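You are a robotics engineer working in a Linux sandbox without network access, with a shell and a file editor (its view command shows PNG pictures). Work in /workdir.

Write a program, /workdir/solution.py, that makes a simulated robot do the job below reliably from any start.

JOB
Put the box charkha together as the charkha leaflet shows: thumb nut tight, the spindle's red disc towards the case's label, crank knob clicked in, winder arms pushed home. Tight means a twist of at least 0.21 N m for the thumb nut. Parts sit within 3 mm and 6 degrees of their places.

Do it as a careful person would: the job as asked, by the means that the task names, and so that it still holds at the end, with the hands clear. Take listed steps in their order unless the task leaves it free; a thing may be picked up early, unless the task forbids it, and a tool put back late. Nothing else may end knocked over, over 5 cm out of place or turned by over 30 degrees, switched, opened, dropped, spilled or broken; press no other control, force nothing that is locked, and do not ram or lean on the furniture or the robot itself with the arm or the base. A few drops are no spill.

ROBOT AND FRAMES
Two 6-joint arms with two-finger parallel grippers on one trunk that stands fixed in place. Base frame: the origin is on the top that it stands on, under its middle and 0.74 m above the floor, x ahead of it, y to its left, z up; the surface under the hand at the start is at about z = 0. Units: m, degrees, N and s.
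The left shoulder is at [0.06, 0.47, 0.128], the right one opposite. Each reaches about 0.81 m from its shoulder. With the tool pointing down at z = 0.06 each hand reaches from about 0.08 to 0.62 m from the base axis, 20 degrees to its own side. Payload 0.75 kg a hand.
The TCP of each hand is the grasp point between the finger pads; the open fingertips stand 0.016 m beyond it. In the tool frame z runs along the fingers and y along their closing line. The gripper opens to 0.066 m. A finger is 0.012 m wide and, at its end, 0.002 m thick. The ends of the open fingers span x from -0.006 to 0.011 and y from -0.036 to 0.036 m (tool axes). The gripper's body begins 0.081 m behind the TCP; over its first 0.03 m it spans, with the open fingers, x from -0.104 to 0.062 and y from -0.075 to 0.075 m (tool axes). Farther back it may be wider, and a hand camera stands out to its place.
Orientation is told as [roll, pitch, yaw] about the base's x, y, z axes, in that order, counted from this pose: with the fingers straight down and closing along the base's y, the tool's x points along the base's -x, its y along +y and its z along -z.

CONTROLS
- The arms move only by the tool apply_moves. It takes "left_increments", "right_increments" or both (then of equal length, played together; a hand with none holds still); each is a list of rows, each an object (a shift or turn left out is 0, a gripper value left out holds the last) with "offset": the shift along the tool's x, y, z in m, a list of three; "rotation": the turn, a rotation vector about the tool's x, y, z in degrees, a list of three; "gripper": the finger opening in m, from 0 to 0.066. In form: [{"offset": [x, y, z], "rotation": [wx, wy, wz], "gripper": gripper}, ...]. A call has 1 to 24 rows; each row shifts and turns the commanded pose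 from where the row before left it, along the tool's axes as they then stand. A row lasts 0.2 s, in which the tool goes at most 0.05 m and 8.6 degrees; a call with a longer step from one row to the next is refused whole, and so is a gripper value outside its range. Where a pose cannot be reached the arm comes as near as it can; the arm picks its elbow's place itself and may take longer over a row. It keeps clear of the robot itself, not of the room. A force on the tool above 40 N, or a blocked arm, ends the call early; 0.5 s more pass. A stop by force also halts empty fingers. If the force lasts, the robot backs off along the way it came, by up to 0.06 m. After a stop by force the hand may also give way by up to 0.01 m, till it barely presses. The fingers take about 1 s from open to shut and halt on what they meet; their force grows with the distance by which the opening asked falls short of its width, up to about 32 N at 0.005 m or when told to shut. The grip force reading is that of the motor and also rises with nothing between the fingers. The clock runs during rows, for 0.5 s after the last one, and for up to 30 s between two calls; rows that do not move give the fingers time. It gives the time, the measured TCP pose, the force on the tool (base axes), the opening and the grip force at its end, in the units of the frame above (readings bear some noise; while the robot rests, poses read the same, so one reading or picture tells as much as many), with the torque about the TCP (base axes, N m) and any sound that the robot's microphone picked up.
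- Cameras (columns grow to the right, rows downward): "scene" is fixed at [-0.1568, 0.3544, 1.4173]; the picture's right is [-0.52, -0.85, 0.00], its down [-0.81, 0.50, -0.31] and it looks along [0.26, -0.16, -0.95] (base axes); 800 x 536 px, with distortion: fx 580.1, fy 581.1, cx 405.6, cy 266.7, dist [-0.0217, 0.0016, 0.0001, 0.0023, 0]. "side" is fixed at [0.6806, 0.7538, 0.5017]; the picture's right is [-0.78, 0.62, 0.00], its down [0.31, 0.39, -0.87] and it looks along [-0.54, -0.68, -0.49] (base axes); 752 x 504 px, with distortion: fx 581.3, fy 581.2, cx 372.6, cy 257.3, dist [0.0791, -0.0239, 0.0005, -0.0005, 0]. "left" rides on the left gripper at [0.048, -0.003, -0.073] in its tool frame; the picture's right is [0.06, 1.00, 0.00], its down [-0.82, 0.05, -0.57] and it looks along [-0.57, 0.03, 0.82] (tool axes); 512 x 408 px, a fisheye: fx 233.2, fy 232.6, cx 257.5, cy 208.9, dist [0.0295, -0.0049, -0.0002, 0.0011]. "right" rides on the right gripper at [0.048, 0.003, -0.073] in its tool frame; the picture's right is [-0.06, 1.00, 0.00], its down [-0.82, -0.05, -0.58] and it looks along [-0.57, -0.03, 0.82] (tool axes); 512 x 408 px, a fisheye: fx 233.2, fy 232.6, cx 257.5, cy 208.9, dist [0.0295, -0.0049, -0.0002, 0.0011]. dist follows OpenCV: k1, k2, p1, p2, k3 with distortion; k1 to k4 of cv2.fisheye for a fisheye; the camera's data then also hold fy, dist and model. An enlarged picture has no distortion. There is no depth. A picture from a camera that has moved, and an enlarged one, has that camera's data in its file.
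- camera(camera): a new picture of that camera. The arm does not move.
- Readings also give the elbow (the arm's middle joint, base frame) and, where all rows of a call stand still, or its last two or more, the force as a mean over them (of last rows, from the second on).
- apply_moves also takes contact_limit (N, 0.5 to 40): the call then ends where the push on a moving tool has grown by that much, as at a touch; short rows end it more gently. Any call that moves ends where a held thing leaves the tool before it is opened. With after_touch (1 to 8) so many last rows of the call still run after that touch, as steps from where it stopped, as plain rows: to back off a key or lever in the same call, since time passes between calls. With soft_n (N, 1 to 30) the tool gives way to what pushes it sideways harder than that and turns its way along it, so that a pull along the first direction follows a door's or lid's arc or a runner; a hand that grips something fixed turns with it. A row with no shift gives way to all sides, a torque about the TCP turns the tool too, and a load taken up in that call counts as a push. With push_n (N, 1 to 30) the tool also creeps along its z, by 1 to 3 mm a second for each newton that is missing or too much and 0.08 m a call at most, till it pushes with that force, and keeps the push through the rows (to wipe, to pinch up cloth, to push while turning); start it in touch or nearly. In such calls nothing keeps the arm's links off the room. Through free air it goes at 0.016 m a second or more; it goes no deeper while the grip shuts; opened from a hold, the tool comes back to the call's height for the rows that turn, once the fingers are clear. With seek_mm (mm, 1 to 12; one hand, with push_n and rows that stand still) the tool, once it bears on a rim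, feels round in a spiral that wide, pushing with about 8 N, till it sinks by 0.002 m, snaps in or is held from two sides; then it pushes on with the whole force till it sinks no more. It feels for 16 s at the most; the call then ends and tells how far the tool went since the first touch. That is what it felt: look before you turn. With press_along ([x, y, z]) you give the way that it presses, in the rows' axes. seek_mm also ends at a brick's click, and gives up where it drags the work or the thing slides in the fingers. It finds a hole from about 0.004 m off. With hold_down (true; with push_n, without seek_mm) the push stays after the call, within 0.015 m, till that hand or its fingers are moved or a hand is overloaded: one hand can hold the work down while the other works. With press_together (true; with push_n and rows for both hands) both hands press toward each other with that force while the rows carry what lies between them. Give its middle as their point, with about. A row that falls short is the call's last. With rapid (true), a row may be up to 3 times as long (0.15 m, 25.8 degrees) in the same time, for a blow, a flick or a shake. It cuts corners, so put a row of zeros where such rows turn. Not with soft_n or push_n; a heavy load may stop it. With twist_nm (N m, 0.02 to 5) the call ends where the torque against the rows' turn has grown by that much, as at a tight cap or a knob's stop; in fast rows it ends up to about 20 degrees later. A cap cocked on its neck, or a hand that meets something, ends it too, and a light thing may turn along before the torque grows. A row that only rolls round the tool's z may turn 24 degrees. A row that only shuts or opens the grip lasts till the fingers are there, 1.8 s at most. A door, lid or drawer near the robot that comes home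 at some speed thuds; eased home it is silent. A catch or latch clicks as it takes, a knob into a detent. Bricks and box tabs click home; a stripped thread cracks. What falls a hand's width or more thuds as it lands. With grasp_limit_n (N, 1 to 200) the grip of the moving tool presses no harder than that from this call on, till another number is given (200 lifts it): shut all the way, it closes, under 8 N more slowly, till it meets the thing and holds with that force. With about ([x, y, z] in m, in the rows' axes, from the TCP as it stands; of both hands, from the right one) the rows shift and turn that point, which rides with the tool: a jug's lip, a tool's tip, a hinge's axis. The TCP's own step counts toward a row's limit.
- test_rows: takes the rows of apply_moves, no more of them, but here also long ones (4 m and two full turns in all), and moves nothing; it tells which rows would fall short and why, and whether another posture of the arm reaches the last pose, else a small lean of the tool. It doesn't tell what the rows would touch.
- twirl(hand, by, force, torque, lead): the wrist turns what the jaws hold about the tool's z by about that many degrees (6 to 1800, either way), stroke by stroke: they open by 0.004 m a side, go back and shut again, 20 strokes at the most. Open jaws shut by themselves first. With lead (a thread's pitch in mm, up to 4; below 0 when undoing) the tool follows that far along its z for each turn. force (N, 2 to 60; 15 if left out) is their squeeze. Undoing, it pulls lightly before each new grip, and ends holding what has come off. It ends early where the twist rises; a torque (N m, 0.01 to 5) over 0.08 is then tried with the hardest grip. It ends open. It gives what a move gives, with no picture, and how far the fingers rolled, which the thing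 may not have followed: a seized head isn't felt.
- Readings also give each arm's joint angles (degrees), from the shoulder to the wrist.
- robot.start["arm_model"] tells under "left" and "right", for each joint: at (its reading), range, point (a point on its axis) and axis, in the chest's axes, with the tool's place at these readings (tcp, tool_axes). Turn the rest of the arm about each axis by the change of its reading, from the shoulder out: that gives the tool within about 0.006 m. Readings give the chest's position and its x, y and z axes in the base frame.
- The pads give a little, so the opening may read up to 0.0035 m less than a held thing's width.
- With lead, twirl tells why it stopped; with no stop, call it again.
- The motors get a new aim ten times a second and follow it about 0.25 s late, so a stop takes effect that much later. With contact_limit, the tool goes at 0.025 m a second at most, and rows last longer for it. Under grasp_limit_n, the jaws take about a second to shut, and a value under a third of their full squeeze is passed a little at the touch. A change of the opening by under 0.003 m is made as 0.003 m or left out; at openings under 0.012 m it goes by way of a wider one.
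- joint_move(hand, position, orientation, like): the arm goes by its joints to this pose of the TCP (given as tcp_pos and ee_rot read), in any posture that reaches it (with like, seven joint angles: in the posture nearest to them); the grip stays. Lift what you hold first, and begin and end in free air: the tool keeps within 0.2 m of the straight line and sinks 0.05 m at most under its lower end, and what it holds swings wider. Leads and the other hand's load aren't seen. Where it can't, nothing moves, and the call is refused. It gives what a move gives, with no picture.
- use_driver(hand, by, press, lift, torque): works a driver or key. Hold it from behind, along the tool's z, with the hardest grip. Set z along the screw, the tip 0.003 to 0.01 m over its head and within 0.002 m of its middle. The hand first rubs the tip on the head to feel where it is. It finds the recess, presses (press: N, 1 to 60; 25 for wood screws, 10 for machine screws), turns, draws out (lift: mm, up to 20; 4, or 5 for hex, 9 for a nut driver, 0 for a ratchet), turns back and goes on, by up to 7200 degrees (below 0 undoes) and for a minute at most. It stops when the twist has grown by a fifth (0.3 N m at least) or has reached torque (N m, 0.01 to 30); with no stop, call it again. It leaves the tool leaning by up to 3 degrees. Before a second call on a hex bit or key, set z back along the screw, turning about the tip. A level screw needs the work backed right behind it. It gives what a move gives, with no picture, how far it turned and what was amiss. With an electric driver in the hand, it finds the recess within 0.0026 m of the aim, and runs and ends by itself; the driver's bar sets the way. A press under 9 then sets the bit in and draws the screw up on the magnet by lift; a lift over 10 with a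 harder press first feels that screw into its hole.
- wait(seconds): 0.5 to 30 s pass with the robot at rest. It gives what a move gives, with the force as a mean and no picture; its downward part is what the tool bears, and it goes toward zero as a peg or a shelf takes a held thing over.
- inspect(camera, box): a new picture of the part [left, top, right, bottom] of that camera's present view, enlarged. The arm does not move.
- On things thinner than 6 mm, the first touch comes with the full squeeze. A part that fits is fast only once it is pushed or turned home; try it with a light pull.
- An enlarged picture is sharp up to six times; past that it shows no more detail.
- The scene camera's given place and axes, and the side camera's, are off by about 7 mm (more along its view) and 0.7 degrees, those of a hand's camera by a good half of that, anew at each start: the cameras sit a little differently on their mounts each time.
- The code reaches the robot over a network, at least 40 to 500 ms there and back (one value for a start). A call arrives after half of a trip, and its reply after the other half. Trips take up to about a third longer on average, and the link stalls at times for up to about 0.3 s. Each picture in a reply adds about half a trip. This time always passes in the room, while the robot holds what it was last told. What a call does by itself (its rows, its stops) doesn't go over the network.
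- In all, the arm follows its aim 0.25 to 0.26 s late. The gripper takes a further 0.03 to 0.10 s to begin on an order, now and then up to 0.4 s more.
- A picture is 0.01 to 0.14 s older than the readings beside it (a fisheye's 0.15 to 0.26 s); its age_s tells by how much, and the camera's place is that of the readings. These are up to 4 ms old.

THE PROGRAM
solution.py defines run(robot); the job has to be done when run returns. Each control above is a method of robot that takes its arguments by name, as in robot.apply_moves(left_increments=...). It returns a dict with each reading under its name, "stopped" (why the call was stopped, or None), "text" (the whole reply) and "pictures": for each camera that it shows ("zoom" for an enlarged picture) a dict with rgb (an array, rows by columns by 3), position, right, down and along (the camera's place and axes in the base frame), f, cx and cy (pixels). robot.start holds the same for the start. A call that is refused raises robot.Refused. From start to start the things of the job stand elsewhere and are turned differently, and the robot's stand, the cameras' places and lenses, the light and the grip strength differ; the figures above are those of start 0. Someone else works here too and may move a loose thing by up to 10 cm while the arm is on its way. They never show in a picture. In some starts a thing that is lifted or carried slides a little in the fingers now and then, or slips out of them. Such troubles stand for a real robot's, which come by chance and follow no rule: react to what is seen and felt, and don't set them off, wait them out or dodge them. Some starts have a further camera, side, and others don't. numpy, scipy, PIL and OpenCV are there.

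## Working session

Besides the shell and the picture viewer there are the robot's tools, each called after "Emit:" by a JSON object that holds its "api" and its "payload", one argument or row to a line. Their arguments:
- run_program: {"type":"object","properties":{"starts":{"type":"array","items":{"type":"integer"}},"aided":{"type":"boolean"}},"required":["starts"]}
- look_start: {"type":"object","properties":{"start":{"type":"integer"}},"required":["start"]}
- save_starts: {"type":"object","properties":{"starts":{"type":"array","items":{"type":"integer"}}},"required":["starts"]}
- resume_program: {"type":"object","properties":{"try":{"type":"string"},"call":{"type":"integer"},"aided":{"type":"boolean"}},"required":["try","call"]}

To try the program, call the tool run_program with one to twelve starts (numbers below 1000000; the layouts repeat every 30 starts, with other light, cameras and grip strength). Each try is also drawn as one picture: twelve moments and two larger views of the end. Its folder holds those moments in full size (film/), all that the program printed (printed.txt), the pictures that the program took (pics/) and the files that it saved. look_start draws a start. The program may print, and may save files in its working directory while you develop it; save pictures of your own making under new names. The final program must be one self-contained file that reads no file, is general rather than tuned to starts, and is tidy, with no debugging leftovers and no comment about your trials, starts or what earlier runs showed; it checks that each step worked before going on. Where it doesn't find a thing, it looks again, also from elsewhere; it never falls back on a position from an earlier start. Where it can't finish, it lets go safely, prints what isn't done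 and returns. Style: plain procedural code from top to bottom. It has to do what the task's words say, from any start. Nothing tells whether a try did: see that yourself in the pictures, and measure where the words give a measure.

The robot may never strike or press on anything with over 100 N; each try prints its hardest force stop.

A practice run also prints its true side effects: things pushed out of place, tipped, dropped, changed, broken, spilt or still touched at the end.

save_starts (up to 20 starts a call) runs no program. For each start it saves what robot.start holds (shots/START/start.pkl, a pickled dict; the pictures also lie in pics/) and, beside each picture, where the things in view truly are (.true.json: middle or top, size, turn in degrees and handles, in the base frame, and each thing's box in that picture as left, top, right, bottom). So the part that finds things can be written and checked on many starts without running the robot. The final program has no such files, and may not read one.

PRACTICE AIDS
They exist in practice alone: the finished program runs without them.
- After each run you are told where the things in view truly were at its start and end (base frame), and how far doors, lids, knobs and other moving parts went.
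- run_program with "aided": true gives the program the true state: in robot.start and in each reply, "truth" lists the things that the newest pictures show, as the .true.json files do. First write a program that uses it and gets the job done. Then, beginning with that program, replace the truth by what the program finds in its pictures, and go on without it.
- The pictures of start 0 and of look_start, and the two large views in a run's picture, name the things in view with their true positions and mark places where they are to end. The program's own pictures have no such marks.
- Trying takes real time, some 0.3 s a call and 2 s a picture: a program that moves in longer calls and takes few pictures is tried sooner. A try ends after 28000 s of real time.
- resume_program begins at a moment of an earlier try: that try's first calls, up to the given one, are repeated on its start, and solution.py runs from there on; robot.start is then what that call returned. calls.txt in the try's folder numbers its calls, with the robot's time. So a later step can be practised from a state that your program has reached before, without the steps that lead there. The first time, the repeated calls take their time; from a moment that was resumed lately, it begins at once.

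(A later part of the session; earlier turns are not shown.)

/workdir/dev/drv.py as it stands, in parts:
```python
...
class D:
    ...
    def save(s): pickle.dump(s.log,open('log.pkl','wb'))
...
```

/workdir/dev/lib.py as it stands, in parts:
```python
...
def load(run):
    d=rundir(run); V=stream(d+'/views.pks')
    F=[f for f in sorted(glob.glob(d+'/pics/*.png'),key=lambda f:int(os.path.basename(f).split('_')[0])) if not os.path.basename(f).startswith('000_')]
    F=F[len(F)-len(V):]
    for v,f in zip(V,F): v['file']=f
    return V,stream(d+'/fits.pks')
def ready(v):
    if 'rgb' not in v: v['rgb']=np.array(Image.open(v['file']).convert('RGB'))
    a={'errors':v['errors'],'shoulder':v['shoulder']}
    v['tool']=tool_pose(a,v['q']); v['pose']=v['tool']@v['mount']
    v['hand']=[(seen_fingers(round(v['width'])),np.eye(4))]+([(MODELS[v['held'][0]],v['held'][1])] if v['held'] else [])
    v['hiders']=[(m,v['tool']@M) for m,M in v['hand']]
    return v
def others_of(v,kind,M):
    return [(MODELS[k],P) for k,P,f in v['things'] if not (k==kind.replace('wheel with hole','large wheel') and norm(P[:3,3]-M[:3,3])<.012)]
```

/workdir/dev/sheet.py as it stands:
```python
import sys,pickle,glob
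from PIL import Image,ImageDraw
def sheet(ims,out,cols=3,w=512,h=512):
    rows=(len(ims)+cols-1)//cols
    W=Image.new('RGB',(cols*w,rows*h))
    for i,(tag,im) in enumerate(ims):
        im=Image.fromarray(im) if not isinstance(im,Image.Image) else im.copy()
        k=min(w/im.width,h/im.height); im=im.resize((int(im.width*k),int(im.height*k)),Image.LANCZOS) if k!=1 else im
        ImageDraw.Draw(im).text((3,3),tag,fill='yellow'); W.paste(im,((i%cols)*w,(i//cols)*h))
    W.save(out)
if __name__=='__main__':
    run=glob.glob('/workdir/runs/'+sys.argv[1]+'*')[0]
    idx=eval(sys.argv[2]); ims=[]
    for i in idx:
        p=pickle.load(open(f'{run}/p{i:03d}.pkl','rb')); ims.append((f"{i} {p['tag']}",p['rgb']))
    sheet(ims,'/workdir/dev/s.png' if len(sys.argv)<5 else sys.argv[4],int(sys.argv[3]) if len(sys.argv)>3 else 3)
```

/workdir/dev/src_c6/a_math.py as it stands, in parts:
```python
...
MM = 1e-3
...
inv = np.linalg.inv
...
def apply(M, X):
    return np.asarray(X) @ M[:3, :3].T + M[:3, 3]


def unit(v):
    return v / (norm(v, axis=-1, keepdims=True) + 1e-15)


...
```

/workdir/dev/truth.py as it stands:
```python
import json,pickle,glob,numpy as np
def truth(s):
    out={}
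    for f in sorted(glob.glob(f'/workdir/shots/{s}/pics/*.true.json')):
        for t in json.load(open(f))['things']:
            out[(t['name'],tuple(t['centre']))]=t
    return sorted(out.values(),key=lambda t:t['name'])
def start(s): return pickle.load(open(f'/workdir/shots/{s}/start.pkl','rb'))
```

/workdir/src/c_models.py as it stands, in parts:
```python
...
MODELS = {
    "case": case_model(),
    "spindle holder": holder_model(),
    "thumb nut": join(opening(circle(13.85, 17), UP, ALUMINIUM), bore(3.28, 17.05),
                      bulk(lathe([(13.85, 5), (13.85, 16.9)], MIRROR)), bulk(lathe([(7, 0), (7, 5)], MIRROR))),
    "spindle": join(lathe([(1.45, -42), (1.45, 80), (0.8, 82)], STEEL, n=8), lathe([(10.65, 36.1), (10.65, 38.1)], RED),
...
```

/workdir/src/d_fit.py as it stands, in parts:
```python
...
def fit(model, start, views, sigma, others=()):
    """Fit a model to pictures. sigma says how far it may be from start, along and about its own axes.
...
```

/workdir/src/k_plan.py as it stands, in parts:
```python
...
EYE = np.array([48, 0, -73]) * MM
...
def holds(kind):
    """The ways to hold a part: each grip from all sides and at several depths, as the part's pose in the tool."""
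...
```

```bash
cd /workdir/dev; cat > t_re.py <<'E'
# refit all recorded fits of a run with the present code and compare
from lib import *
import collections
D=collections.defaultdict(list)
for run in sys.argv[1:]:
    V,F=load(run); seen=collections.Counter()
    for f in F:
        key=f['tag'],f['kind']; seen[key]+=1
        if seen[key]>3 or f['score']<0.5: continue
        vs=[ready(V[n]) for n in f['views']]
        if f['tag']=='grip':
            for v in vs: v['hiders']=v['hiders'][:1]
        M,sc,_=fit(MODELS[f['kind']],f['M'],vs,f['spread'],others_of(vs[0],f['kind'],f['start']))
        p=vs[0]['tool'][:3,3] if f['kind']=='case' else f['M'][:3,3]
        D[key].append(np.r_[sc-f['score'],(apply(M@inv(f['M']),p)-p)/MM])
for k in sorted(D):
    a=np.array(D[k]); print(k,len(a),a.mean(0),a.std(0))
E
time python3 t_re.py 023_start33 023_start34 023_start35; python3 -c "
from lib import *
print([(round(np.degrees(np.arccos(unit(apply(inv(h['grip']),EYE))[2]))),round(h['cost'],2)) for h in holds('crank knob') if h['fits']][::4])"
```

```text
('case', 'case') 9 [0.01 0.02 0.02 0.15] [0.01 0.05 0.04 0.15]
('grip', 'brass bush') 9 [ 0.   -0.03 -0.04  0.1 ] [0.01 0.03 0.05 0.09]
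('grip', 'crank knob') 9 [ 0.   -0.03 -0.02  0.05] [0.02 0.09 0.1  0.15]
('grip', 'large wheel') 9 [ 0.    0.01 -0.01 -0.09] [0.01 0.01 0.02 0.06]
('grip', 'small wheel') 9 [ 0.01 -0.09 -0.06 -0.19] [0.02 0.26 0.21 0.45]
('grip', 'spindle') 9 [ 0.02 -0.01 -0.03 -0.03] [0.03 0.04 0.04 0.18]
('grip', 'spindle holder') 9 [ 0.   -0.    0.02 -0.04] [0.01 0.02 0.02 0.04]
('grip', 'thumb nut') 9 [-0.   -0.01 -0.01  0.  ] [0.02 0.04 0.03 0.07]
('grip', 'winder arm') 9 [-0.01  0.03  0.07 -0.05] [0.02 0.05 0.09 0.1 ]
('grip', 'winder hub') 9 [ 0.01 -0.05  0.06  0.09] [0.02 0.06 0.08 0.09]
('look', 'brass bush') 6 [-0.01  0.05  0.01 -0.21] [0.01 0.06 0.05 0.12]
('look', 'crank knob') 9 [ 0.02  0.03 -0.    0.06] [0.07 0.05 0.06 0.13]
('look', 'large wheel') 4 [-0.  0.  0. -0.] [0.   0.01 0.   0.03]
('look', 'small wheel') 3 [ 0.    0.    0.   -0.05] [0.   0.03 0.01 0.05]
('look', 'spindle') 3 [ 0.   -0.01 -0.03 -0.08] [0.01 0.03 0.02 0.12]
('look', 'spindle holder') 4 [ 0.05 -0.01 -0.02 -0.36] [0.04 0.06 0.07 0.1 ]
('look', 'thumb nut') 9 [ 0.01  0.08 -0.05 -0.26] [0.04 0.09 0.14 0.26]
('look', 'winder arm') 9 [ 0.04  0.    0.02 -0.57] [0.03 0.23 0.16 0.73]
('look', 'winder hub') 4 [ 0.   -0.02  0.01  0.05] [0.   0.01 0.04 0.01]
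('part', 'brass bush') 6 [-0.01  0.01 -0.02 -0.03] [0.01 0.01 0.07 0.11]
('part', 'crank knob') 3 [-0.    0.08  0.09  0.2 ] [0.01 0.13 0.16 0.08]
('part', 'large wheel') 9 [ 0.01  0.01 -0.03 -0.16] [0.02 0.04 0.07 0.15]
('part', 'small wheel') 3 [ 0.01 -0.    0.07  0.1 ] [0.02 0.04 0.03 0.12]
('part', 'spindle') 3 [ 0.03  0.08 -0.03  0.19] [0.01 0.07 0.04 0.07]
('part', 'spindle holder') 9 [-0.    0.01  0.   -0.04] [0.06 0.04 0.33 0.28]
('part', 'thumb nut') 3 [ 0.01  0.02 -0.02 -0.06] [0.02 0.03 0.02 0.11]
('part', 'winder arm') 9 [ 0.06  0.03 -0.66 -0.44] [0.06 0.08 1.76 0.27]
('part', 'winder hub') 9 [0.   0.02 0.01 0.08] [0.01 0.04 0.07 0.04]
[(23, np.float64(1.5)), (17, np.float64(1.5)), (11, np.float64(1.5)), (5, np.float64(1.5)), (0, np.float64(1.5)), (6, np.float64(1.5)), (12, np.float64(1.5)), (17, np.float64(1.5)), (23, np.float64(1.5)), (29, np.float64(1.5)), (35, np.float64(1.5)), (41, np.float64(0.0)), (47, np.float64(0.0)), (53, np.float64(0.0)), (59, np.float64(0.0)), (66, np.float64(0.0)), (73, np.float64(0.0)), (79, np.float64(0.0)), (87, np.float64(0.0)), (94, np.float64(0.0)), (102, np.float64(0.0)), (110, np.float64(0.0)), (119, np.float64(0.0)), (128, np.float64(0.0)), (138, np.float64(0.0)), (148, np.float64(0.0)), (159, np.float64(0.0)), (170, np.float64(0.0)), (179, np.float64(0.0)), (168, np.float64(0.0)), (158, np.float64(0.0)), (147, np.float64(0.0)), (137, np.float64(0.0)), (127, np.float64(0.0)), (118, np.float64(0.0)), (109, np.float64(0.0)), (101, np.float64(0.0)), (93, np.float64(0.0)), (86, np.float64(0.0)), (79, np.float64(0.0)), (72, np.float64(0.0)), (65, np.float64(0.0)), (59, np.float64(0.0)), (52, np.float64(0.0)), (46, np.float64(0.0)), (40, np.float64(0.0)), (34, np.float64(1.5)), (28, np.float64(1.5))]
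real	0m11.069s
user	0m20.869s
sys	0m0.382s
```

Emit:
{"api": "run_program", "payload": {
  "starts": [40,41,42,43,44,45,46,47,48,49,50,51]
}}

```text
start 40: the program ran to its end; ended at 1530 s after 1230 calls; force stops 0; side effects: none; picture: runs/026_start40/film.png
truly, at the start (base frame, m): brass bush middle [0.451, 0.18, 0.006], turned -39.0 degrees; brass bush middle [0.455, -0.027, 0.006], turned 75.0 degrees; large wheel middle [0.29, -0.304, 0.016], turned 176.0 degrees; small wheel middle [0.524, -0.304, 0.02], turned -29.0 degrees; spindle holder middle [0.384, 0.212, 0.023], turned -86.0 degrees; spindle middle [0.386, 0.043, 0.021], turned 177.0 degrees; winder hub middle [0.492, 0.294, 0.021], turned 62.0 degrees; winder arm middle [0.04, 0.185, 0.02], turned 134.0 degrees; winder arm middle [0.321, 0.429, 0.02], turned 93.0 degrees; winder arm middle [0.287, 0.31, 0.02], turned 26.0 degrees; winder arm middle [0.097, 0.315, 0.02], turned -91.0 degrees; crank knob middle [0.248, -0.182, 0.009], turned 66.0 degrees; thumb nut middle [0.065, -0.144, 0.009], turned -101.0 degrees; knob block middle [0.44, -0.095, 0.01], turned -90.0 degrees; spindle rest middle [0.385, 0.023, 0.013], turned -93.0 degrees; charkha case middle [0.25, 0.03, 0.043], turned -90.0 degrees
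truly, at the end (base frame, m): brass bush middle [0.25, 0.054, 0.023], turned -6.0 degrees; brass bush middle [0.25, -0.072, 0.023], turned 58.0 degrees; large wheel middle [0.25, -0.073, 0.045], turned -132.0 degrees; small wheel middle [0.25, 0.055, 0.049], turned -95.0 degrees; spindle holder middle [0.25, 0.163, 0.04], turned -90.0 degrees; spindle middle [0.229, 0.189, 0.052], turned -90.0 degrees; winder hub middle [0.25, 0.054, 0.09], turned -3.0 degrees; winder arm middle [0.302, 0.051, 0.111], turned -4.0 degrees; winder arm middle [0.33, 0.417, 0.02], turned 94.0 degrees; winder arm middle [0.248, 0.003, 0.111], turned -92.0 degrees; winder arm middle [0.252, 0.107, 0.111], turned 88.0 degrees; crank knob middle [0.218, -0.108, 0.052], turned 1.0 degrees; thumb nut middle [0.25, 0.141, 0.037], turned 176.0 degrees; dobby lag middle [0.285, -0.422, 0.009], turned 0.0 degrees; dobby lag middle [0.285, -0.478, 0.009], turned 0.0 degrees; dobby lag middle [0.285, -0.534, 0.009], turned 0.0 degrees
Mishap: the small wheel does not go on
Mishap: the crank knob does not go on
Mishap: the left hand was stopped on its way (stopped in row 8 (left hand): the held thing left the tool; the commanded pose is now the measured one)
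capped

start 41: the program ran to its end; ended at 1271 s after 765 calls; force stops 0; side effects: none; picture: runs/026_start41/film.png
truly, at the start (base frame, m): brass bush middle [0.166, -0.069, 0.006], turned -95.0 degrees; brass bush middle [0.454, -0.176, 0.006], turned 150.0 degrees; large wheel middle [0.109, -0.218, 0.016], turned -174.0 degrees; small wheel middle [0.581, -0.251, 0.02], turned 83.0 degrees; spindle holder middle [0.476, 0.178, 0.023], turned -95.0 degrees; spindle middle [0.431, 0.023, 0.021], turned 177.0 degrees; winder hub middle [0.464, 0.37, 0.021], turned -172.0 degrees; winder arm middle [0.408, 0.27, 0.02], turned 10.0 degrees; winder arm middle [0.252, 0.305, 0.02], turned 151.0 degrees; winder arm middle [0.104, 0.203, 0.02], turned 115.0 degrees; winder arm middle [0.264, 0.382, 0.02], turned 11.0 degrees; crank knob middle [0.454, -0.113, 0.009], turned 89.0 degrees; thumb nut middle [0.424, -0.287, 0.009], turned 135.0 degrees; knob block middle [0.49, -0.095, 0.01], turned -90.0 degrees; charkha case middle [0.3, 0.03, 0.043], turned -90.0 degrees; spindle rest middle [0.43, 0.003, 0.013], turned -93.0 degrees
truly, at the end (base frame, m): brass bush middle [0.303, 0.052, 0.023], turned -170.0 degrees; brass bush middle [0.301, -0.075, 0.023], turned 175.0 degrees; large wheel middle [0.301, -0.074, 0.045], turned -142.0 degrees; small wheel middle [0.303, 0.052, 0.049], turned 68.0 degrees; spindle holder middle [0.304, 0.16, 0.04], turned -91.0 degrees; spindle middle [0.287, 0.186, 0.052], turned -91.0 degrees; winder hub middle [0.303, 0.052, 0.09], turned 89.0 degrees; winder arm middle [0.355, 0.05, 0.111], turned -2.0 degrees; winder arm middle [0.251, 0.054, 0.111], turned 177.0 degrees; winder arm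 middle [0.303, 0.0, 0.111], turned -89.0 degrees; winder arm middle [0.304, 0.104, 0.111], turned 89.0 degrees; crank knob middle [0.263, -0.104, 0.052], turned -5.0 degrees; thumb nut middle [0.304, 0.138, 0.037], turned 144.0 degrees; dobby lag middle [0.335, -0.478, 0.009], turned 0.0 degrees; dobby lag middle [0.335, -0.422, 0.009], turned 0.0 degrees; dobby lag middle [0.335, -0.534, 0.009], turned 0.0 degrees
Mishap: the spindle holder is not where it was
Mishap: the winder arm does not sit where it should
The charkha is put together.

start 42: the program ran to its end; ended at 930 s after 793 calls; force stops 0; side effects: none; picture: runs/026_start42/film.png
truly, at the start (base frame, m): brass bush middle [0.171, 0.121, 0.006], turned 133.0 degrees; brass bush middle [0.152, 0.017, 0.006], turned -79.0 degrees; large wheel middle [0.125, -0.235, 0.016], turned 66.0 degrees; small wheel middle [0.391, -0.29, 0.02], turned 175.0 degrees; spindle holder middle [0.427, 0.242, 0.023], turned -91.0 degrees; spindle middle [0.478, 0.088, 0.021], turned 166.0 degrees; winder hub middle [0.515, 0.459, 0.021], turned -71.0 degrees; winder arm middle [0.371, 0.338, 0.02], turned -43.0 degrees; winder arm middle [0.533, 0.346, 0.02], turned 42.0 degrees; winder arm middle [0.243, 0.399, 0.02], turned 108.0 degrees; winder arm middle [0.156, 0.26, 0.02], turned -80.0 degrees; crank knob middle [0.33, -0.179, 0.009], turned -155.0 degrees; thumb nut middle [0.398, -0.199, 0.009], turned 18.0 degrees; charkha case middle [0.3, 0.08, 0.043], turned -90.0 degrees; knob block middle [0.49, -0.045, 0.01], turned -90.0 degrees; spindle rest middle [0.474, 0.068, 0.013], turned -104.0 degrees
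truly, at the end (base frame, m): brass bush middle [0.301, -0.025, 0.023], turned 134.0 degrees; brass bush middle [0.302, 0.102, 0.023], turned -169.0 degrees; large wheel middle [0.301, -0.025, 0.045], turned -142.0 degrees; small wheel middle [0.302, 0.102, 0.049], turned -138.0 degrees; spindle holder middle [0.302, 0.209, 0.04], turned -91.0 degrees; spindle middle [0.282, 0.236, 0.052], turned -91.0 degrees; winder hub middle [0.302, 0.102, 0.09], turned 180.0 degrees; winder arm middle [0.25, 0.102, 0.111], turned 179.0 degrees; winder arm middle [0.302, 0.05, 0.111], turned -89.0 degrees; winder arm middle [0.301, 0.154, 0.111], turned 91.0 degrees; winder arm middle [0.353, 0.102, 0.111], turned -1.0 degrees; crank knob middle [0.263, -0.054, 0.052], turned -66.0 degrees; thumb nut middle [0.303, 0.188, 0.037], turned 171.0 degrees; dobby lag middle [0.335, -0.428, 0.009], turned 0.0 degrees; dobby lag middle [0.335, -0.484, 0.009], turned 0.0 degrees; dobby lag middle [0.335, -0.372, 0.009], turned 0.0 degrees
Mishap: the crank knob is not where it was
The charkha is put together.

start 43: the program ran to its end; ended at 930 s after 775 calls; force stops 0; side effects: none; picture: runs/026_start43/film.png
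truly, at the start (base frame, m): brass bush middle [0.152, -0.108, 0.006], turned 140.0 degrees; brass bush middle [0.436, -0.064, 0.006], turned 104.0 degrees; large wheel middle [0.223, -0.277, 0.016], turned 75.0 degrees; small wheel middle [0.37, -0.29, 0.02], turned -77.0 degrees; spindle holder middle [0.446, 0.195, 0.023], turned -89.0 degrees; spindle middle [0.427, 0.055, 0.021], turned 172.0 degrees; winder hub middle [0.481, 0.284, 0.021], turned 49.0 degrees; winder arm middle [0.467, 0.423, 0.02], turned -41.0 degrees; winder arm middle [0.128, 0.145, 0.02], turned 98.0 degrees; winder arm middle [0.22, 0.348, 0.02], turned 93.0 degrees; winder arm middle [0.321, 0.367, 0.02], turned 80.0 degrees; crank knob middle [0.189, -0.008, 0.009], turned -146.0 degrees; thumb nut middle [0.499, 0.012, 0.009], turned -102.0 degrees; charkha case middle [0.3, 0.03, 0.043], turned -90.0 degrees; spindle rest middle [0.425, 0.035, 0.013], turned -98.0 degrees; knob block middle [0.49, -0.095, 0.01], turned -90.0 degrees
truly, at the end (base frame, m): brass bush middle [0.3, 0.054, 0.023], turned 63.0 degrees; brass bush middle [0.3, -0.073, 0.023], turned 121.0 degrees; large wheel middle [0.3, -0.073, 0.045], turned -141.0 degrees; small wheel middle [0.3, 0.054, 0.049], turned 112.0 degrees; spindle holder middle [0.3, 0.162, 0.04], turned -90.0 degrees; spindle middle [0.281, 0.188, 0.052], turned -90.0 degrees; winder hub middle [0.3, 0.053, 0.09], turned 1.0 degrees; winder arm middle [0.301, 0.001, 0.111], turned -89.0 degrees; winder arm middle [0.352, 0.054, 0.111], turned 1.0 degrees; winder arm middle [0.248, 0.053, 0.111], turned 180.0 degrees; winder arm middle [0.299, 0.105, 0.111], turned 91.0 degrees; crank knob middle [0.263, -0.103, 0.052], turned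 -98.0 degrees; thumb nut middle [0.3, 0.139, 0.037], turned -153.0 degrees; dobby lag middle [0.335, -0.422, 0.009], turned 0.0 degrees; dobby lag middle [0.335, -0.478, 0.009], turned 0.0 degrees; dobby lag middle [0.335, -0.534, 0.009], turned 0.0 degrees
The charkha is put together.

start 44: the program ran to its end; ended at 1350 s after 839 calls; force stops 0; side effects: none; picture: runs/026_start44/film.png
truly, at the start (base frame, m): brass bush middle [0.158, 0.079, 0.006], turned 163.0 degrees; brass bush middle [0.243, -0.192, 0.006], turned -85.0 degrees; large wheel middle [0.108, -0.241, 0.016], turned -138.0 degrees; small wheel middle [0.451, -0.205, 0.02], turned -8.0 degrees; spindle holder middle [0.469, 0.229, 0.023], turned 97.0 degrees; spindle middle [0.429, 0.033, 0.021], turned 168.0 degrees; winder hub middle [0.497, 0.374, 0.021], turned -169.0 degrees; winder arm middle [0.234, 0.354, 0.02], turned -140.0 degrees; winder arm middle [0.345, 0.478, 0.02], turned -178.0 degrees; winder arm middle [0.303, 0.347, 0.02], turned 101.0 degrees; winder arm middle [0.381, 0.357, 0.02], turned -151.0 degrees; crank knob middle [0.191, -0.078, 0.009], turned 8.0 degrees; thumb nut middle [0.167, 0.003, 0.009], turned 130.0 degrees; spindle rest middle [0.425, 0.013, 0.013], turned -102.0 degrees; charkha case middle [0.3, 0.08, 0.043], turned -90.0 degrees; knob block middle [0.49, -0.045, 0.01], turned -90.0 degrees
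truly, at the end (base frame, m): brass bush middle [0.297, 0.104, 0.023], turned 122.0 degrees; brass bush middle [0.299, -0.024, 0.023], turned -84.0 degrees; large wheel middle [0.299, -0.023, 0.045], turned -137.0 degrees; small wheel middle [0.298, 0.103, 0.049], turned 53.0 degrees; spindle holder middle [0.296, 0.211, 0.04], turned -89.0 degrees; spindle middle [0.277, 0.236, 0.052], turned -89.0 degrees; winder hub middle [0.298, 0.104, 0.09], turned 121.0 degrees; winder arm middle [0.462, 0.236, 0.02], turned 149.0 degrees; winder arm middle [0.254, 0.077, 0.111], turned -149.0 degrees; winder arm middle [0.27, 0.148, 0.111], turned 122.0 degrees; winder arm middle [0.381, 0.357, 0.02], turned -151.0 degrees; crank knob middle [0.264, -0.056, 0.052], turned -36.0 degrees; thumb nut middle [0.297, 0.189, 0.037], turned -48.0 degrees; charkha case middle [0.298, 0.081, 0.043], turned -90.0 degrees; spindle rest middle [0.424, 0.014, 0.013], turned -102.0 degrees; charkha leaflet middle [0.639, 0.08, 0.133], turned -90.0 degrees
Mishap: the thumb nut is not where it was
Mishap: the winder arm is turned
Mishap: the winder arm does not sit where it should
Mishap: the fingers miss the winder arm
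Mishap: the winder arm sits badly in the fingers
Mishap: the winder arm sits badly in the fingers
Mishap: the winder arm is not where it was
capped

start 45: the program ran to its end; ended at 1004 s after 688 calls; force stops 0; side effects: none; picture: runs/026_start45/film.png
truly, at the start (base frame, m): brass bush middle [0.141, -0.016, 0.006], turned 61.0 degrees; brass bush middle [0.383, 0.041, 0.006], turned 12.0 degrees; large wheel middle [0.082, -0.268, 0.016], turned 50.0 degrees; small wheel middle [0.255, -0.313, 0.02], turned -25.0 degrees; spindle holder middle [0.434, 0.179, 0.023], turned -87.0 degrees; spindle middle [0.443, 0.058, 0.021], turned 180.0 degrees; winder hub middle [0.397, 0.292, 0.021], turned 90.0 degrees; winder arm middle [0.082, -0.078, 0.02], turned -107.0 degrees; winder arm middle [0.011, 0.121, 0.02], turned -148.0 degrees; winder arm middle [0.493, 0.335, 0.02], turned 40.0 degrees; winder arm middle [0.272, 0.325, 0.02], turned 58.0 degrees; crank knob middle [0.383, -0.077, 0.009], turned -77.0 degrees; thumb nut middle [0.389, -0.166, 0.009], turned 5.0 degrees; knob block middle [0.411, -0.055, 0.01], turned -81.0 degrees; charkha case middle [0.25, 0.03, 0.043], turned -90.0 degrees; spindle rest middle [0.443, 0.038, 0.013], turned -90.0 degrees
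truly, at the end (base frame, m): brass bush middle [0.253, 0.051, 0.023], turned 155.0 degrees; brass bush middle [0.251, -0.076, 0.023], turned -8.0 degrees; large wheel middle [0.251, -0.076, 0.045], turned -136.0 degrees; small wheel middle [0.253, 0.051, 0.049], turned -136.0 degrees; spindle holder middle [0.254, 0.16, 0.04], turned -91.0 degrees; spindle middle [0.235, 0.186, 0.052], turned -90.0 degrees; winder hub middle [0.252, 0.051, 0.09], turned -3.0 degrees; winder arm middle [0.248, 0.0, 0.111], turned -95.0 degrees; winder arm middle [0.304, 0.048, 0.111], turned -3.0 degrees; winder arm middle [0.2, 0.054, 0.111], turned 178.0 degrees; winder arm middle [0.255, 0.103, 0.111], turned 87.0 degrees; crank knob middle [0.217, -0.109, 0.052], turned -53.0 degrees; thumb nut middle [0.254, 0.137, 0.037], turned 28.0 degrees; dobby lag middle [0.285, -0.478, 0.009], turned 0.0 degrees; dobby lag middle [0.285, -0.422, 0.009], turned 0.0 degrees; dobby lag middle [0.285, -0.534, 0.009], turned 0.0 degrees
The charkha is put together.

start 46: the program ran to its end; ended at 1099 s after 878 calls; force stops 0; side effects: none; picture: runs/026_start46/film.png
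truly, at the start (base frame, m): brass bush middle [0.527, -0.227, 0.006], turned -118.0 degrees; brass bush middle [0.061, -0.046, 0.006], turned 173.0 degrees; large wheel middle [0.111, -0.299, 0.016], turned 52.0 degrees; small wheel middle [0.382, -0.327, 0.02], turned -132.0 degrees; spindle holder middle [0.43, 0.226, 0.023], turned 78.0 degrees; spindle middle [0.415, 0.096, 0.021], turned -170.0 degrees; winder hub middle [0.494, 0.34, 0.021], turned -11.0 degrees; winder arm middle [0.05, 0.284, 0.02], turned -97.0 degrees; winder arm middle [0.104, 0.12, 0.02], turned 59.0 degrees; winder arm middle [0.099, 0.242, 0.02], turned -97.0 degrees; winder arm middle [0.176, 0.309, 0.02], turned 133.0 degrees; crank knob middle [0.452, -0.175, 0.009], turned 7.0 degrees; thumb nut middle [0.335, -0.222, 0.009], turned -3.0 degrees; spindle rest middle [0.418, 0.076, 0.013], turned -80.0 degrees; charkha case middle [0.25, 0.03, 0.043], turned -90.0 degrees; knob block middle [0.44, -0.095, 0.01], turned -90.0 degrees
truly, at the end (base frame, m): brass bush middle [0.254, 0.051, 0.023], turned -97.0 degrees; large wheel middle [0.252, -0.076, 0.045], turned -139.0 degrees; small wheel middle [0.253, 0.051, 0.049], turned 125.0 degrees; spindle holder middle [0.255, 0.158, 0.04], turned -91.0 degrees; spindle middle [0.235, 0.185, 0.052], turned -91.0 degrees; winder hub middle [0.253, 0.051, 0.09], turned -1.0 degrees; winder arm middle [0.2, 0.053, 0.111], turned 177.0 degrees; winder arm middle [0.307, 0.05, 0.111], turned -2.0 degrees; winder arm middle [0.251, -0.001, 0.111], turned -93.0 degrees; winder arm middle [0.253, 0.103, 0.111], turned 91.0 degrees; crank knob middle [0.216, -0.108, 0.052], turned -45.0 degrees; thumb nut middle [0.255, 0.137, 0.037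], turned 23.0 degrees; dobby lag middle [0.285, -0.478, 0.009], turned 0.0 degrees; dobby lag middle [0.285, -0.422, 0.009], turned 0.0 degrees; dobby lag middle [0.285, -0.534, 0.009], turned 0.0 degrees; dobby lag middle [0.285, -0.59, 0.009], turned 0.0 degrees
The charkha is put together.

start 47: the program ran to its end; ended at 450 s after 312 calls; force stops 0; side effects: none; picture: runs/026_start47/film.png
truly, at the start (base frame, m): brass bush middle [0.345, -0.338, 0.006], turned -110.0 degrees; brass bush middle [0.377, -0.123, 0.006], turned -136.0 degrees; large wheel middle [0.124, -0.296, 0.016], turned -54.0 degrees; small wheel middle [0.409, -0.202, 0.02], turned -173.0 degrees; spindle holder middle [0.054, 0.149, 0.023], turned 126.0 degrees; spindle middle [0.409, 0.055, 0.021], turned 156.0 degrees; winder hub middle [0.308, 0.297, 0.021], turned 75.0 degrees; winder arm middle [0.448, 0.292, 0.02], turned -68.0 degrees; winder arm middle [0.24, 0.374, 0.02], turned 9.0 degrees; winder arm middle [0.329, 0.451, 0.02], turned 160.0 degrees; winder arm middle [0.018, 0.266, 0.02], turned 88.0 degrees; crank knob middle [0.455, 0.181, 0.009], turned 43.0 degrees; thumb nut middle [0.495, -0.263, 0.009], turned -86.0 degrees; spindle rest middle [0.401, 0.036, 0.013], turned -114.0 degrees; charkha case middle [0.25, 0.03, 0.043], turned -90.0 degrees; knob block middle [0.44, -0.095, 0.01], turned -90.0 degrees
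truly, at the end (base frame, m): brass bush middle [0.25, -0.073, 0.023], turned -82.0 degrees; brass bush middle [0.251, 0.054, 0.023], turned -107.0 degrees; large wheel middle [0.124, -0.296, 0.016], turned -54.0 degrees; small wheel middle [0.339, -0.264, 0.02], turned -176.0 degrees; spindle holder middle [0.251, 0.161, 0.04], turned -90.0 degrees; spindle middle [0.232, 0.187, 0.052], turned -90.0 degrees; winder hub middle [0.308, 0.297, 0.021], turned 75.0 degrees; winder arm middle [0.448, 0.292, 0.02], turned -68.0 degrees; winder arm middle [0.24, 0.374, 0.02], turned 9.0 degrees; winder arm middle [0.329, 0.451, 0.02], turned 160.0 degrees; winder arm middle [0.018, 0.266, 0.02], turned 88.0 degrees; crank knob middle [0.455, 0.181, 0.009], turned 43.0 degrees; thumb nut middle [0.251, 0.139, 0.037], turned -5.0 degrees; knob block middle [0.44, -0.095, 0.01], turned -90.0 degrees; charkha leaflet middle [0.589, 0.03, 0.133], turned -90.0 degrees; spindle rest middle [0.401, 0.037, 0.013], turned -114.0 degrees
Mishap: the small wheel is not where it was
Mishap: no hand can take the small wheel
Mishap: no hand can take the small wheel
Mishap: no hand can take the small wheel
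Mishap: no hand can take the small wheel
Mishap: no hand can take the small wheel
Mishap: no hand can take the small wheel
capped

start 48: the program ran to its end; ended at 1032 s after 794 calls; force stops 0; side effects: none; picture: runs/026_start48/film.png
truly, at the start (base frame, m): brass bush middle [0.414, -0.038, 0.006], turned -102.0 degrees; brass bush middle [0.512, 0.161, 0.006], turned -168.0 degrees; large wheel middle [0.223, -0.254, 0.016], turned -20.0 degrees; small wheel middle [0.517, -0.254, 0.02], turned -121.0 degrees; spindle holder middle [0.453, 0.248, 0.023], turned 144.0 degrees; spindle middle [0.449, 0.116, 0.021], turned 166.0 degrees; winder hub middle [0.399, 0.38, 0.021], turned 133.0 degrees; winder arm middle [0.286, 0.437, 0.02], turned -65.0 degrees; winder arm middle [0.196, 0.332, 0.02], turned -100.0 degrees; winder arm middle [0.073, 0.24, 0.02], turned 119.0 degrees; winder arm middle [0.475, 0.459, 0.02], turned 149.0 degrees; crank knob middle [0.512, -0.127, 0.009], turned -57.0 degrees; thumb nut middle [0.342, -0.266, 0.009], turned -97.0 degrees; charkha case middle [0.3, 0.08, 0.043], turned -90.0 degrees; spindle rest middle [0.444, 0.097, 0.013], turned -104.0 degrees; knob block middle [0.49, -0.045, 0.01], turned -90.0 degrees
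truly, at the end (base frame, m): brass bush middle [0.301, -0.026, 0.023], turned -61.0 degrees; brass bush middle [0.302, 0.101, 0.023], turned -64.0 degrees; large wheel middle [0.301, -0.026, 0.045], turned -138.0 degrees; small wheel middle [0.302, 0.101, 0.049], turned -92.0 degrees; spindle holder middle [0.303, 0.209, 0.04], turned -91.0 degrees; spindle middle [0.283, 0.235, 0.052], turned -90.0 degrees; winder hub middle [0.302, 0.101, 0.09], turned 90.0 degrees; winder arm middle [0.302, 0.049, 0.111], turned -91.0 degrees; winder arm middle [0.354, 0.101, 0.111], turned 0.0 degrees; winder arm middle [0.303, 0.154, 0.111], turned 89.0 degrees; winder arm middle [0.251, 0.101, 0.111], turned 180.0 degrees; crank knob middle [0.266, -0.058, 0.052], turned -54.0 degrees; thumb nut middle [0.303, 0.187, 0.037], turned -27.0 degrees; dobby lag middle [0.335, -0.428, 0.009], turned 0.0 degrees; dobby lag middle [0.335, -0.484, 0.009], turned 0.0 degrees; dobby lag middle [0.335, -0.372, 0.009], turned 0.0 degrees
The charkha is put together.

start 49: the program ran to its end; ended at 1388 s after 887 calls; force stops 0; side effects: none; picture: runs/026_start49/film.png
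truly, at the start (base frame, m): brass bush middle [0.156, 0.067, 0.006], turned 5.0 degrees; brass bush middle [0.557, -0.274, 0.006], turned -142.0 degrees; large wheel middle [0.227, -0.232, 0.016], turned 164.0 degrees; small wheel middle [0.44, -0.216, 0.02], turned -86.0 degrees; spindle holder middle [0.455, 0.231, 0.023], turned -64.0 degrees; spindle middle [0.462, 0.094, 0.021], turned -163.0 degrees; winder hub middle [0.472, 0.37, 0.021], turned 146.0 degrees; winder arm middle [0.203, 0.4, 0.02], turned 25.0 degrees; winder arm middle [0.299, 0.362, 0.02], turned -107.0 degrees; winder arm middle [0.123, 0.224, 0.02], turned -138.0 degrees; winder arm middle [0.357, 0.349, 0.02], turned 89.0 degrees; crank knob middle [0.401, -0.125, 0.009], turned -155.0 degrees; thumb nut middle [0.451, -0.113, 0.009], turned -146.0 degrees; knob block middle [0.49, -0.045, 0.01], turned -90.0 degrees; charkha case middle [0.3, 0.08, 0.043], turned -90.0 degrees; spindle rest middle [0.469, 0.075, 0.013], turned -73.0 degrees
truly, at the end (base frame, m): brass bush middle [0.301, 0.104, 0.023], turned -102.0 degrees; brass bush middle [0.3, -0.023, 0.023], turned -99.0 degrees; large wheel middle [0.3, -0.023, 0.045], turned -141.0 degrees; small wheel middle [0.302, 0.104, 0.049], turned -36.0 degrees; spindle holder middle [0.303, 0.211, 0.04], turned -91.0 degrees; spindle middle [0.283, 0.237, 0.052], turned -90.0 degrees; winder hub middle [0.302, 0.104, 0.09], turned 88.0 degrees; winder arm middle [0.354, 0.102, 0.111], turned -1.0 degrees; winder arm middle [0.3, 0.052, 0.111], turned -91.0 degrees; winder arm middle [0.304, 0.156, 0.111], turned 88.0 degrees; winder arm middle [0.25, 0.105, 0.111], turned 178.0 degrees; crank knob middle [0.263, -0.054,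 0.052], turned -49.0 degrees; thumb nut middle [0.303, 0.19, 0.037], turned -125.0 degrees; dobby lag middle [0.335, -0.428, 0.009], turned 0.0 degrees; dobby lag middle [0.335, -0.484, 0.009], turned 0.0 degrees; dobby lag middle [0.335, -0.372, 0.009], turned 0.0 degrees
The charkha is put together.

start 50: the program ran to its end; ended at 1097 s after 812 calls; force stops 0; side effects: none; picture: runs/026_start50/film.png
truly, at the start (base frame, m): brass bush middle [0.379, -0.088, 0.006], turned -54.0 degrees; brass bush middle [0.46, 0.13, 0.006], turned -95.0 degrees; large wheel middle [0.174, -0.288, 0.016], turned 125.0 degrees; small wheel middle [0.477, -0.28, 0.02], turned 31.0 degrees; spindle holder middle [0.302, 0.293, 0.023], turned 34.0 degrees; spindle middle [0.386, 0.163, 0.021], turned 176.0 degrees; winder hub middle [0.428, 0.399, 0.021], turned 25.0 degrees; winder arm middle [0.174, 0.327, 0.02], turned -66.0 degrees; winder arm middle [0.288, 0.387, 0.02], turned 178.0 degrees; winder arm middle [0.043, 0.291, 0.02], turned 178.0 degrees; winder arm middle [0.088, 0.104, 0.02], turned 137.0 degrees; crank knob middle [0.451, -0.036, 0.009], turned 55.0 degrees; thumb nut middle [0.133, 0.019, 0.009], turned -148.0 degrees; spindle rest middle [0.386, 0.143, 0.013], turned -94.0 degrees; charkha case middle [0.25, 0.03, 0.043], turned -90.0 degrees; charkha leaflet middle [0.589, 0.051, 0.133], turned -91.0 degrees
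truly, at the end (base frame, m): brass bush middle [0.251, -0.076, 0.023], turned -56.0 degrees; brass bush middle [0.252, 0.051, 0.023], turned 8.0 degrees; large wheel middle [0.251, -0.075, 0.045], turned -142.0 degrees; small wheel middle [0.252, 0.052, 0.049], turned -75.0 degrees; spindle holder middle [0.253, 0.16, 0.04], turned -91.0 degrees; spindle middle [0.233, 0.186, 0.052], turned -91.0 degrees; winder hub middle [0.252, 0.051, 0.09], turned -92.0 degrees; winder arm middle [0.25, 0.0, 0.111], turned -92.0 degrees; winder arm middle [0.254, 0.103, 0.111], turned 89.0 degrees; winder arm middle [0.2, 0.053, 0.111], turned 178.0 degrees; winder arm middle [0.304, 0.05, 0.111], turned -1.0 degrees; crank knob middle [0.213, -0.105, 0.052], turned -33.0 degrees; thumb nut middle [0.253, 0.137, 0.037], turned -50.0 degrees; dobby lag middle [0.285, -0.478, 0.009], turned 0.0 degrees; dobby lag middle [0.285, -0.422, 0.009], turned 0.0 degrees; dobby lag middle [0.285, -0.534, 0.009], turned 0.0 degrees
Mishap: the left hand was stopped (out of reach)
The charkha is put together.

start 51: the program ran to its end; ended at 1229 s after 910 calls; force stops 0; side effects: none; picture: runs/026_start51/film.png
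truly, at the start (base frame, m): brass bush middle [0.493, 0.015, 0.006], turned 41.0 degrees; brass bush middle [0.487, 0.065, 0.006], turned 120.0 degrees; large wheel middle [0.249, -0.222, 0.016], turned 169.0 degrees; small wheel middle [0.498, -0.268, 0.02], turned 69.0 degrees; spindle holder middle [0.438, 0.286, 0.023], turned 176.0 degrees; spindle middle [0.458, 0.156, 0.021], turned 171.0 degrees; winder hub middle [0.403, 0.456, 0.021], turned -176.0 degrees; winder arm middle [0.346, 0.361, 0.02], turned -84.0 degrees; winder arm middle [0.164, 0.292, 0.02], turned 179.0 degrees; winder arm middle [0.575, 0.407, 0.02], turned -66.0 degrees; winder arm middle [0.208, 0.411, 0.02], turned 90.0 degrees; crank knob middle [0.441, -0.043, 0.009], turned 112.0 degrees; thumb nut middle [0.429, -0.112, 0.009], turned -156.0 degrees; knob block middle [0.49, -0.045, 0.01], turned -90.0 degrees; charkha case middle [0.3, 0.08, 0.043], turned -90.0 degrees; spindle rest middle [0.455, 0.136, 0.013], turned -99.0 degrees
truly, at the end (base frame, m): brass bush middle [0.3, -0.024, 0.023], turned 69.0 degrees; brass bush middle [0.302, 0.103, 0.023], turned 134.0 degrees; large wheel middle [0.301, -0.023, 0.045], turned -140.0 degrees; small wheel middle [0.302, 0.104, 0.049], turned 95.0 degrees; spindle holder middle [0.302, 0.211, 0.04], turned -91.0 degrees; spindle middle [0.283, 0.237, 0.052], turned -90.0 degrees; winder hub middle [0.302, 0.104, 0.09], turned 92.0 degrees; winder arm middle [0.304, 0.052, 0.111], turned -87.0 degrees; winder arm middle [0.298, 0.156, 0.111], turned 95.0 degrees; winder arm middle [0.25, 0.102, 0.111], turned -178.0 degrees; winder arm middle [0.354, 0.104, 0.111], turned 0.0 degrees; crank knob middle [0.264, -0.054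, 0.052], turned -45.0 degrees; thumb nut middle [0.303, 0.19, 0.037], turned -143.0 degrees; dobby lag middle [0.335, -0.428, 0.009], turned 0.0 degrees; dobby lag middle [0.335, -0.484, 0.009], turned 0.0 degrees; dobby lag middle [0.335, -0.372, 0.009], turned 0.0 degrees
Mishap: the right hand was stopped on its way (stopped in row 7 (right hand): the held thing left the tool; the commanded pose is now the measured one)
Mishap: the large wheel is not seen clearly
The charkha is put together.
```

```bash
cd /workdir; for s in 40 41 42 43 44 45 46 47 48 49 50 51; do echo "== $s $(tail -1 runs/026_start$s/log.txt)"; grep -E "twists" runs/026_start$s/log.txt | cut -d']' -f2- | cut -c1-150; done; python3 -c "
from PIL import Image
im=Image.open('runs/026_start43/film.png'); print(im.size); w,h=im.size; im.crop((0,int(h*0.55),w,h)).save('dev/s.png')"
```

```text
== 40 [p367 3230s c1230] END cpu 116
   twists [0.   0.23] 0.06 26.50
   twists [0.   0.16 0.12 0.07 0.23 0.31 0.36] 0.06 26.50
== 41 [p265 2563s c765] END cpu 96
   twists [0.   0.   0.15 0.19] 0.07 26.40
   twists [0.   0.25 0.13 0.07 0.23 0.3  0.32] 0.07 26.40
== 42 [p219 2189s c793] END cpu 85
   twists [0.   0.2  0.23] 0.06 26.40
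   twists [0.   0.15 0.09 0.08 0.08 0.18 0.27 0.26 0.27 0.23 0.21 0.14 0.08 0.09 0.27 0.26 0.23] 0.06 27.20
== 43 [p214 2129s c775] END cpu 90
   twists [0.   0.26] 0.07 26.60
   twists [0.   0.12 0.08 0.14 0.28 0.32 0.28 0.18 0.18 0.17 0.12 0.05 0.21 0.36 0.29] 0.07 26.80
== 44 [p267 2721s c839] END cpu 124
   twists [0.  0.3] 0.07 26.20
   twists [0.   0.35 0.37] 0.07 26.50
== 45 [p226 2187s c688] END cpu 96
   twists [0.   0.11 0.16] 0.06 26.40
   twists [0.   0.01 0.14 0.21 0.33 0.34] 0.06 26.40
== 46 [p248 2446s c878] END cpu 96
   twists [0.   0.2  0.11] 0.06 26.40
   twists [0.   0.17 0.1  0.   0.15 0.33 0.33] 0.06 26.40
== 47 [p89 1051s c312] END cpu 47
   twists [0.   0.22 0.29] 0.06 26.30
   twists [0.   0.12 0.07 0.05 0.23 0.33 0.4 ] 0.06 26.50
== 48 [p252 2334s c794] END cpu 88
   twists [ 0.   -0.02  0.09  0.14] 0.07 26.40
   twists [0.   0.2  0.16 0.11 0.01 0.15 0.25 0.32 0.35] 0.07 26.40
== 49 [p258 2683s c887] END cpu 88
   twists [0.   0.34] 0.06 26.20
   twists [0.   0.29 0.17 0.2  0.09 0.27 0.46] 0.06 26.20
== 50 [p225 2356s c812] END cpu 95
   twists [0.   0.27] 0.06 26.30
   twists [0.   0.33 0.4 ] 0.06 26.30
== 51 [p231 2435s c910] END cpu 92
   twists [0.   0.2  0.22] 0.07 26.20
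   twists [0.   0.18 0.34 0.4 ] 0.07 26.40
(1280, 1000)
```

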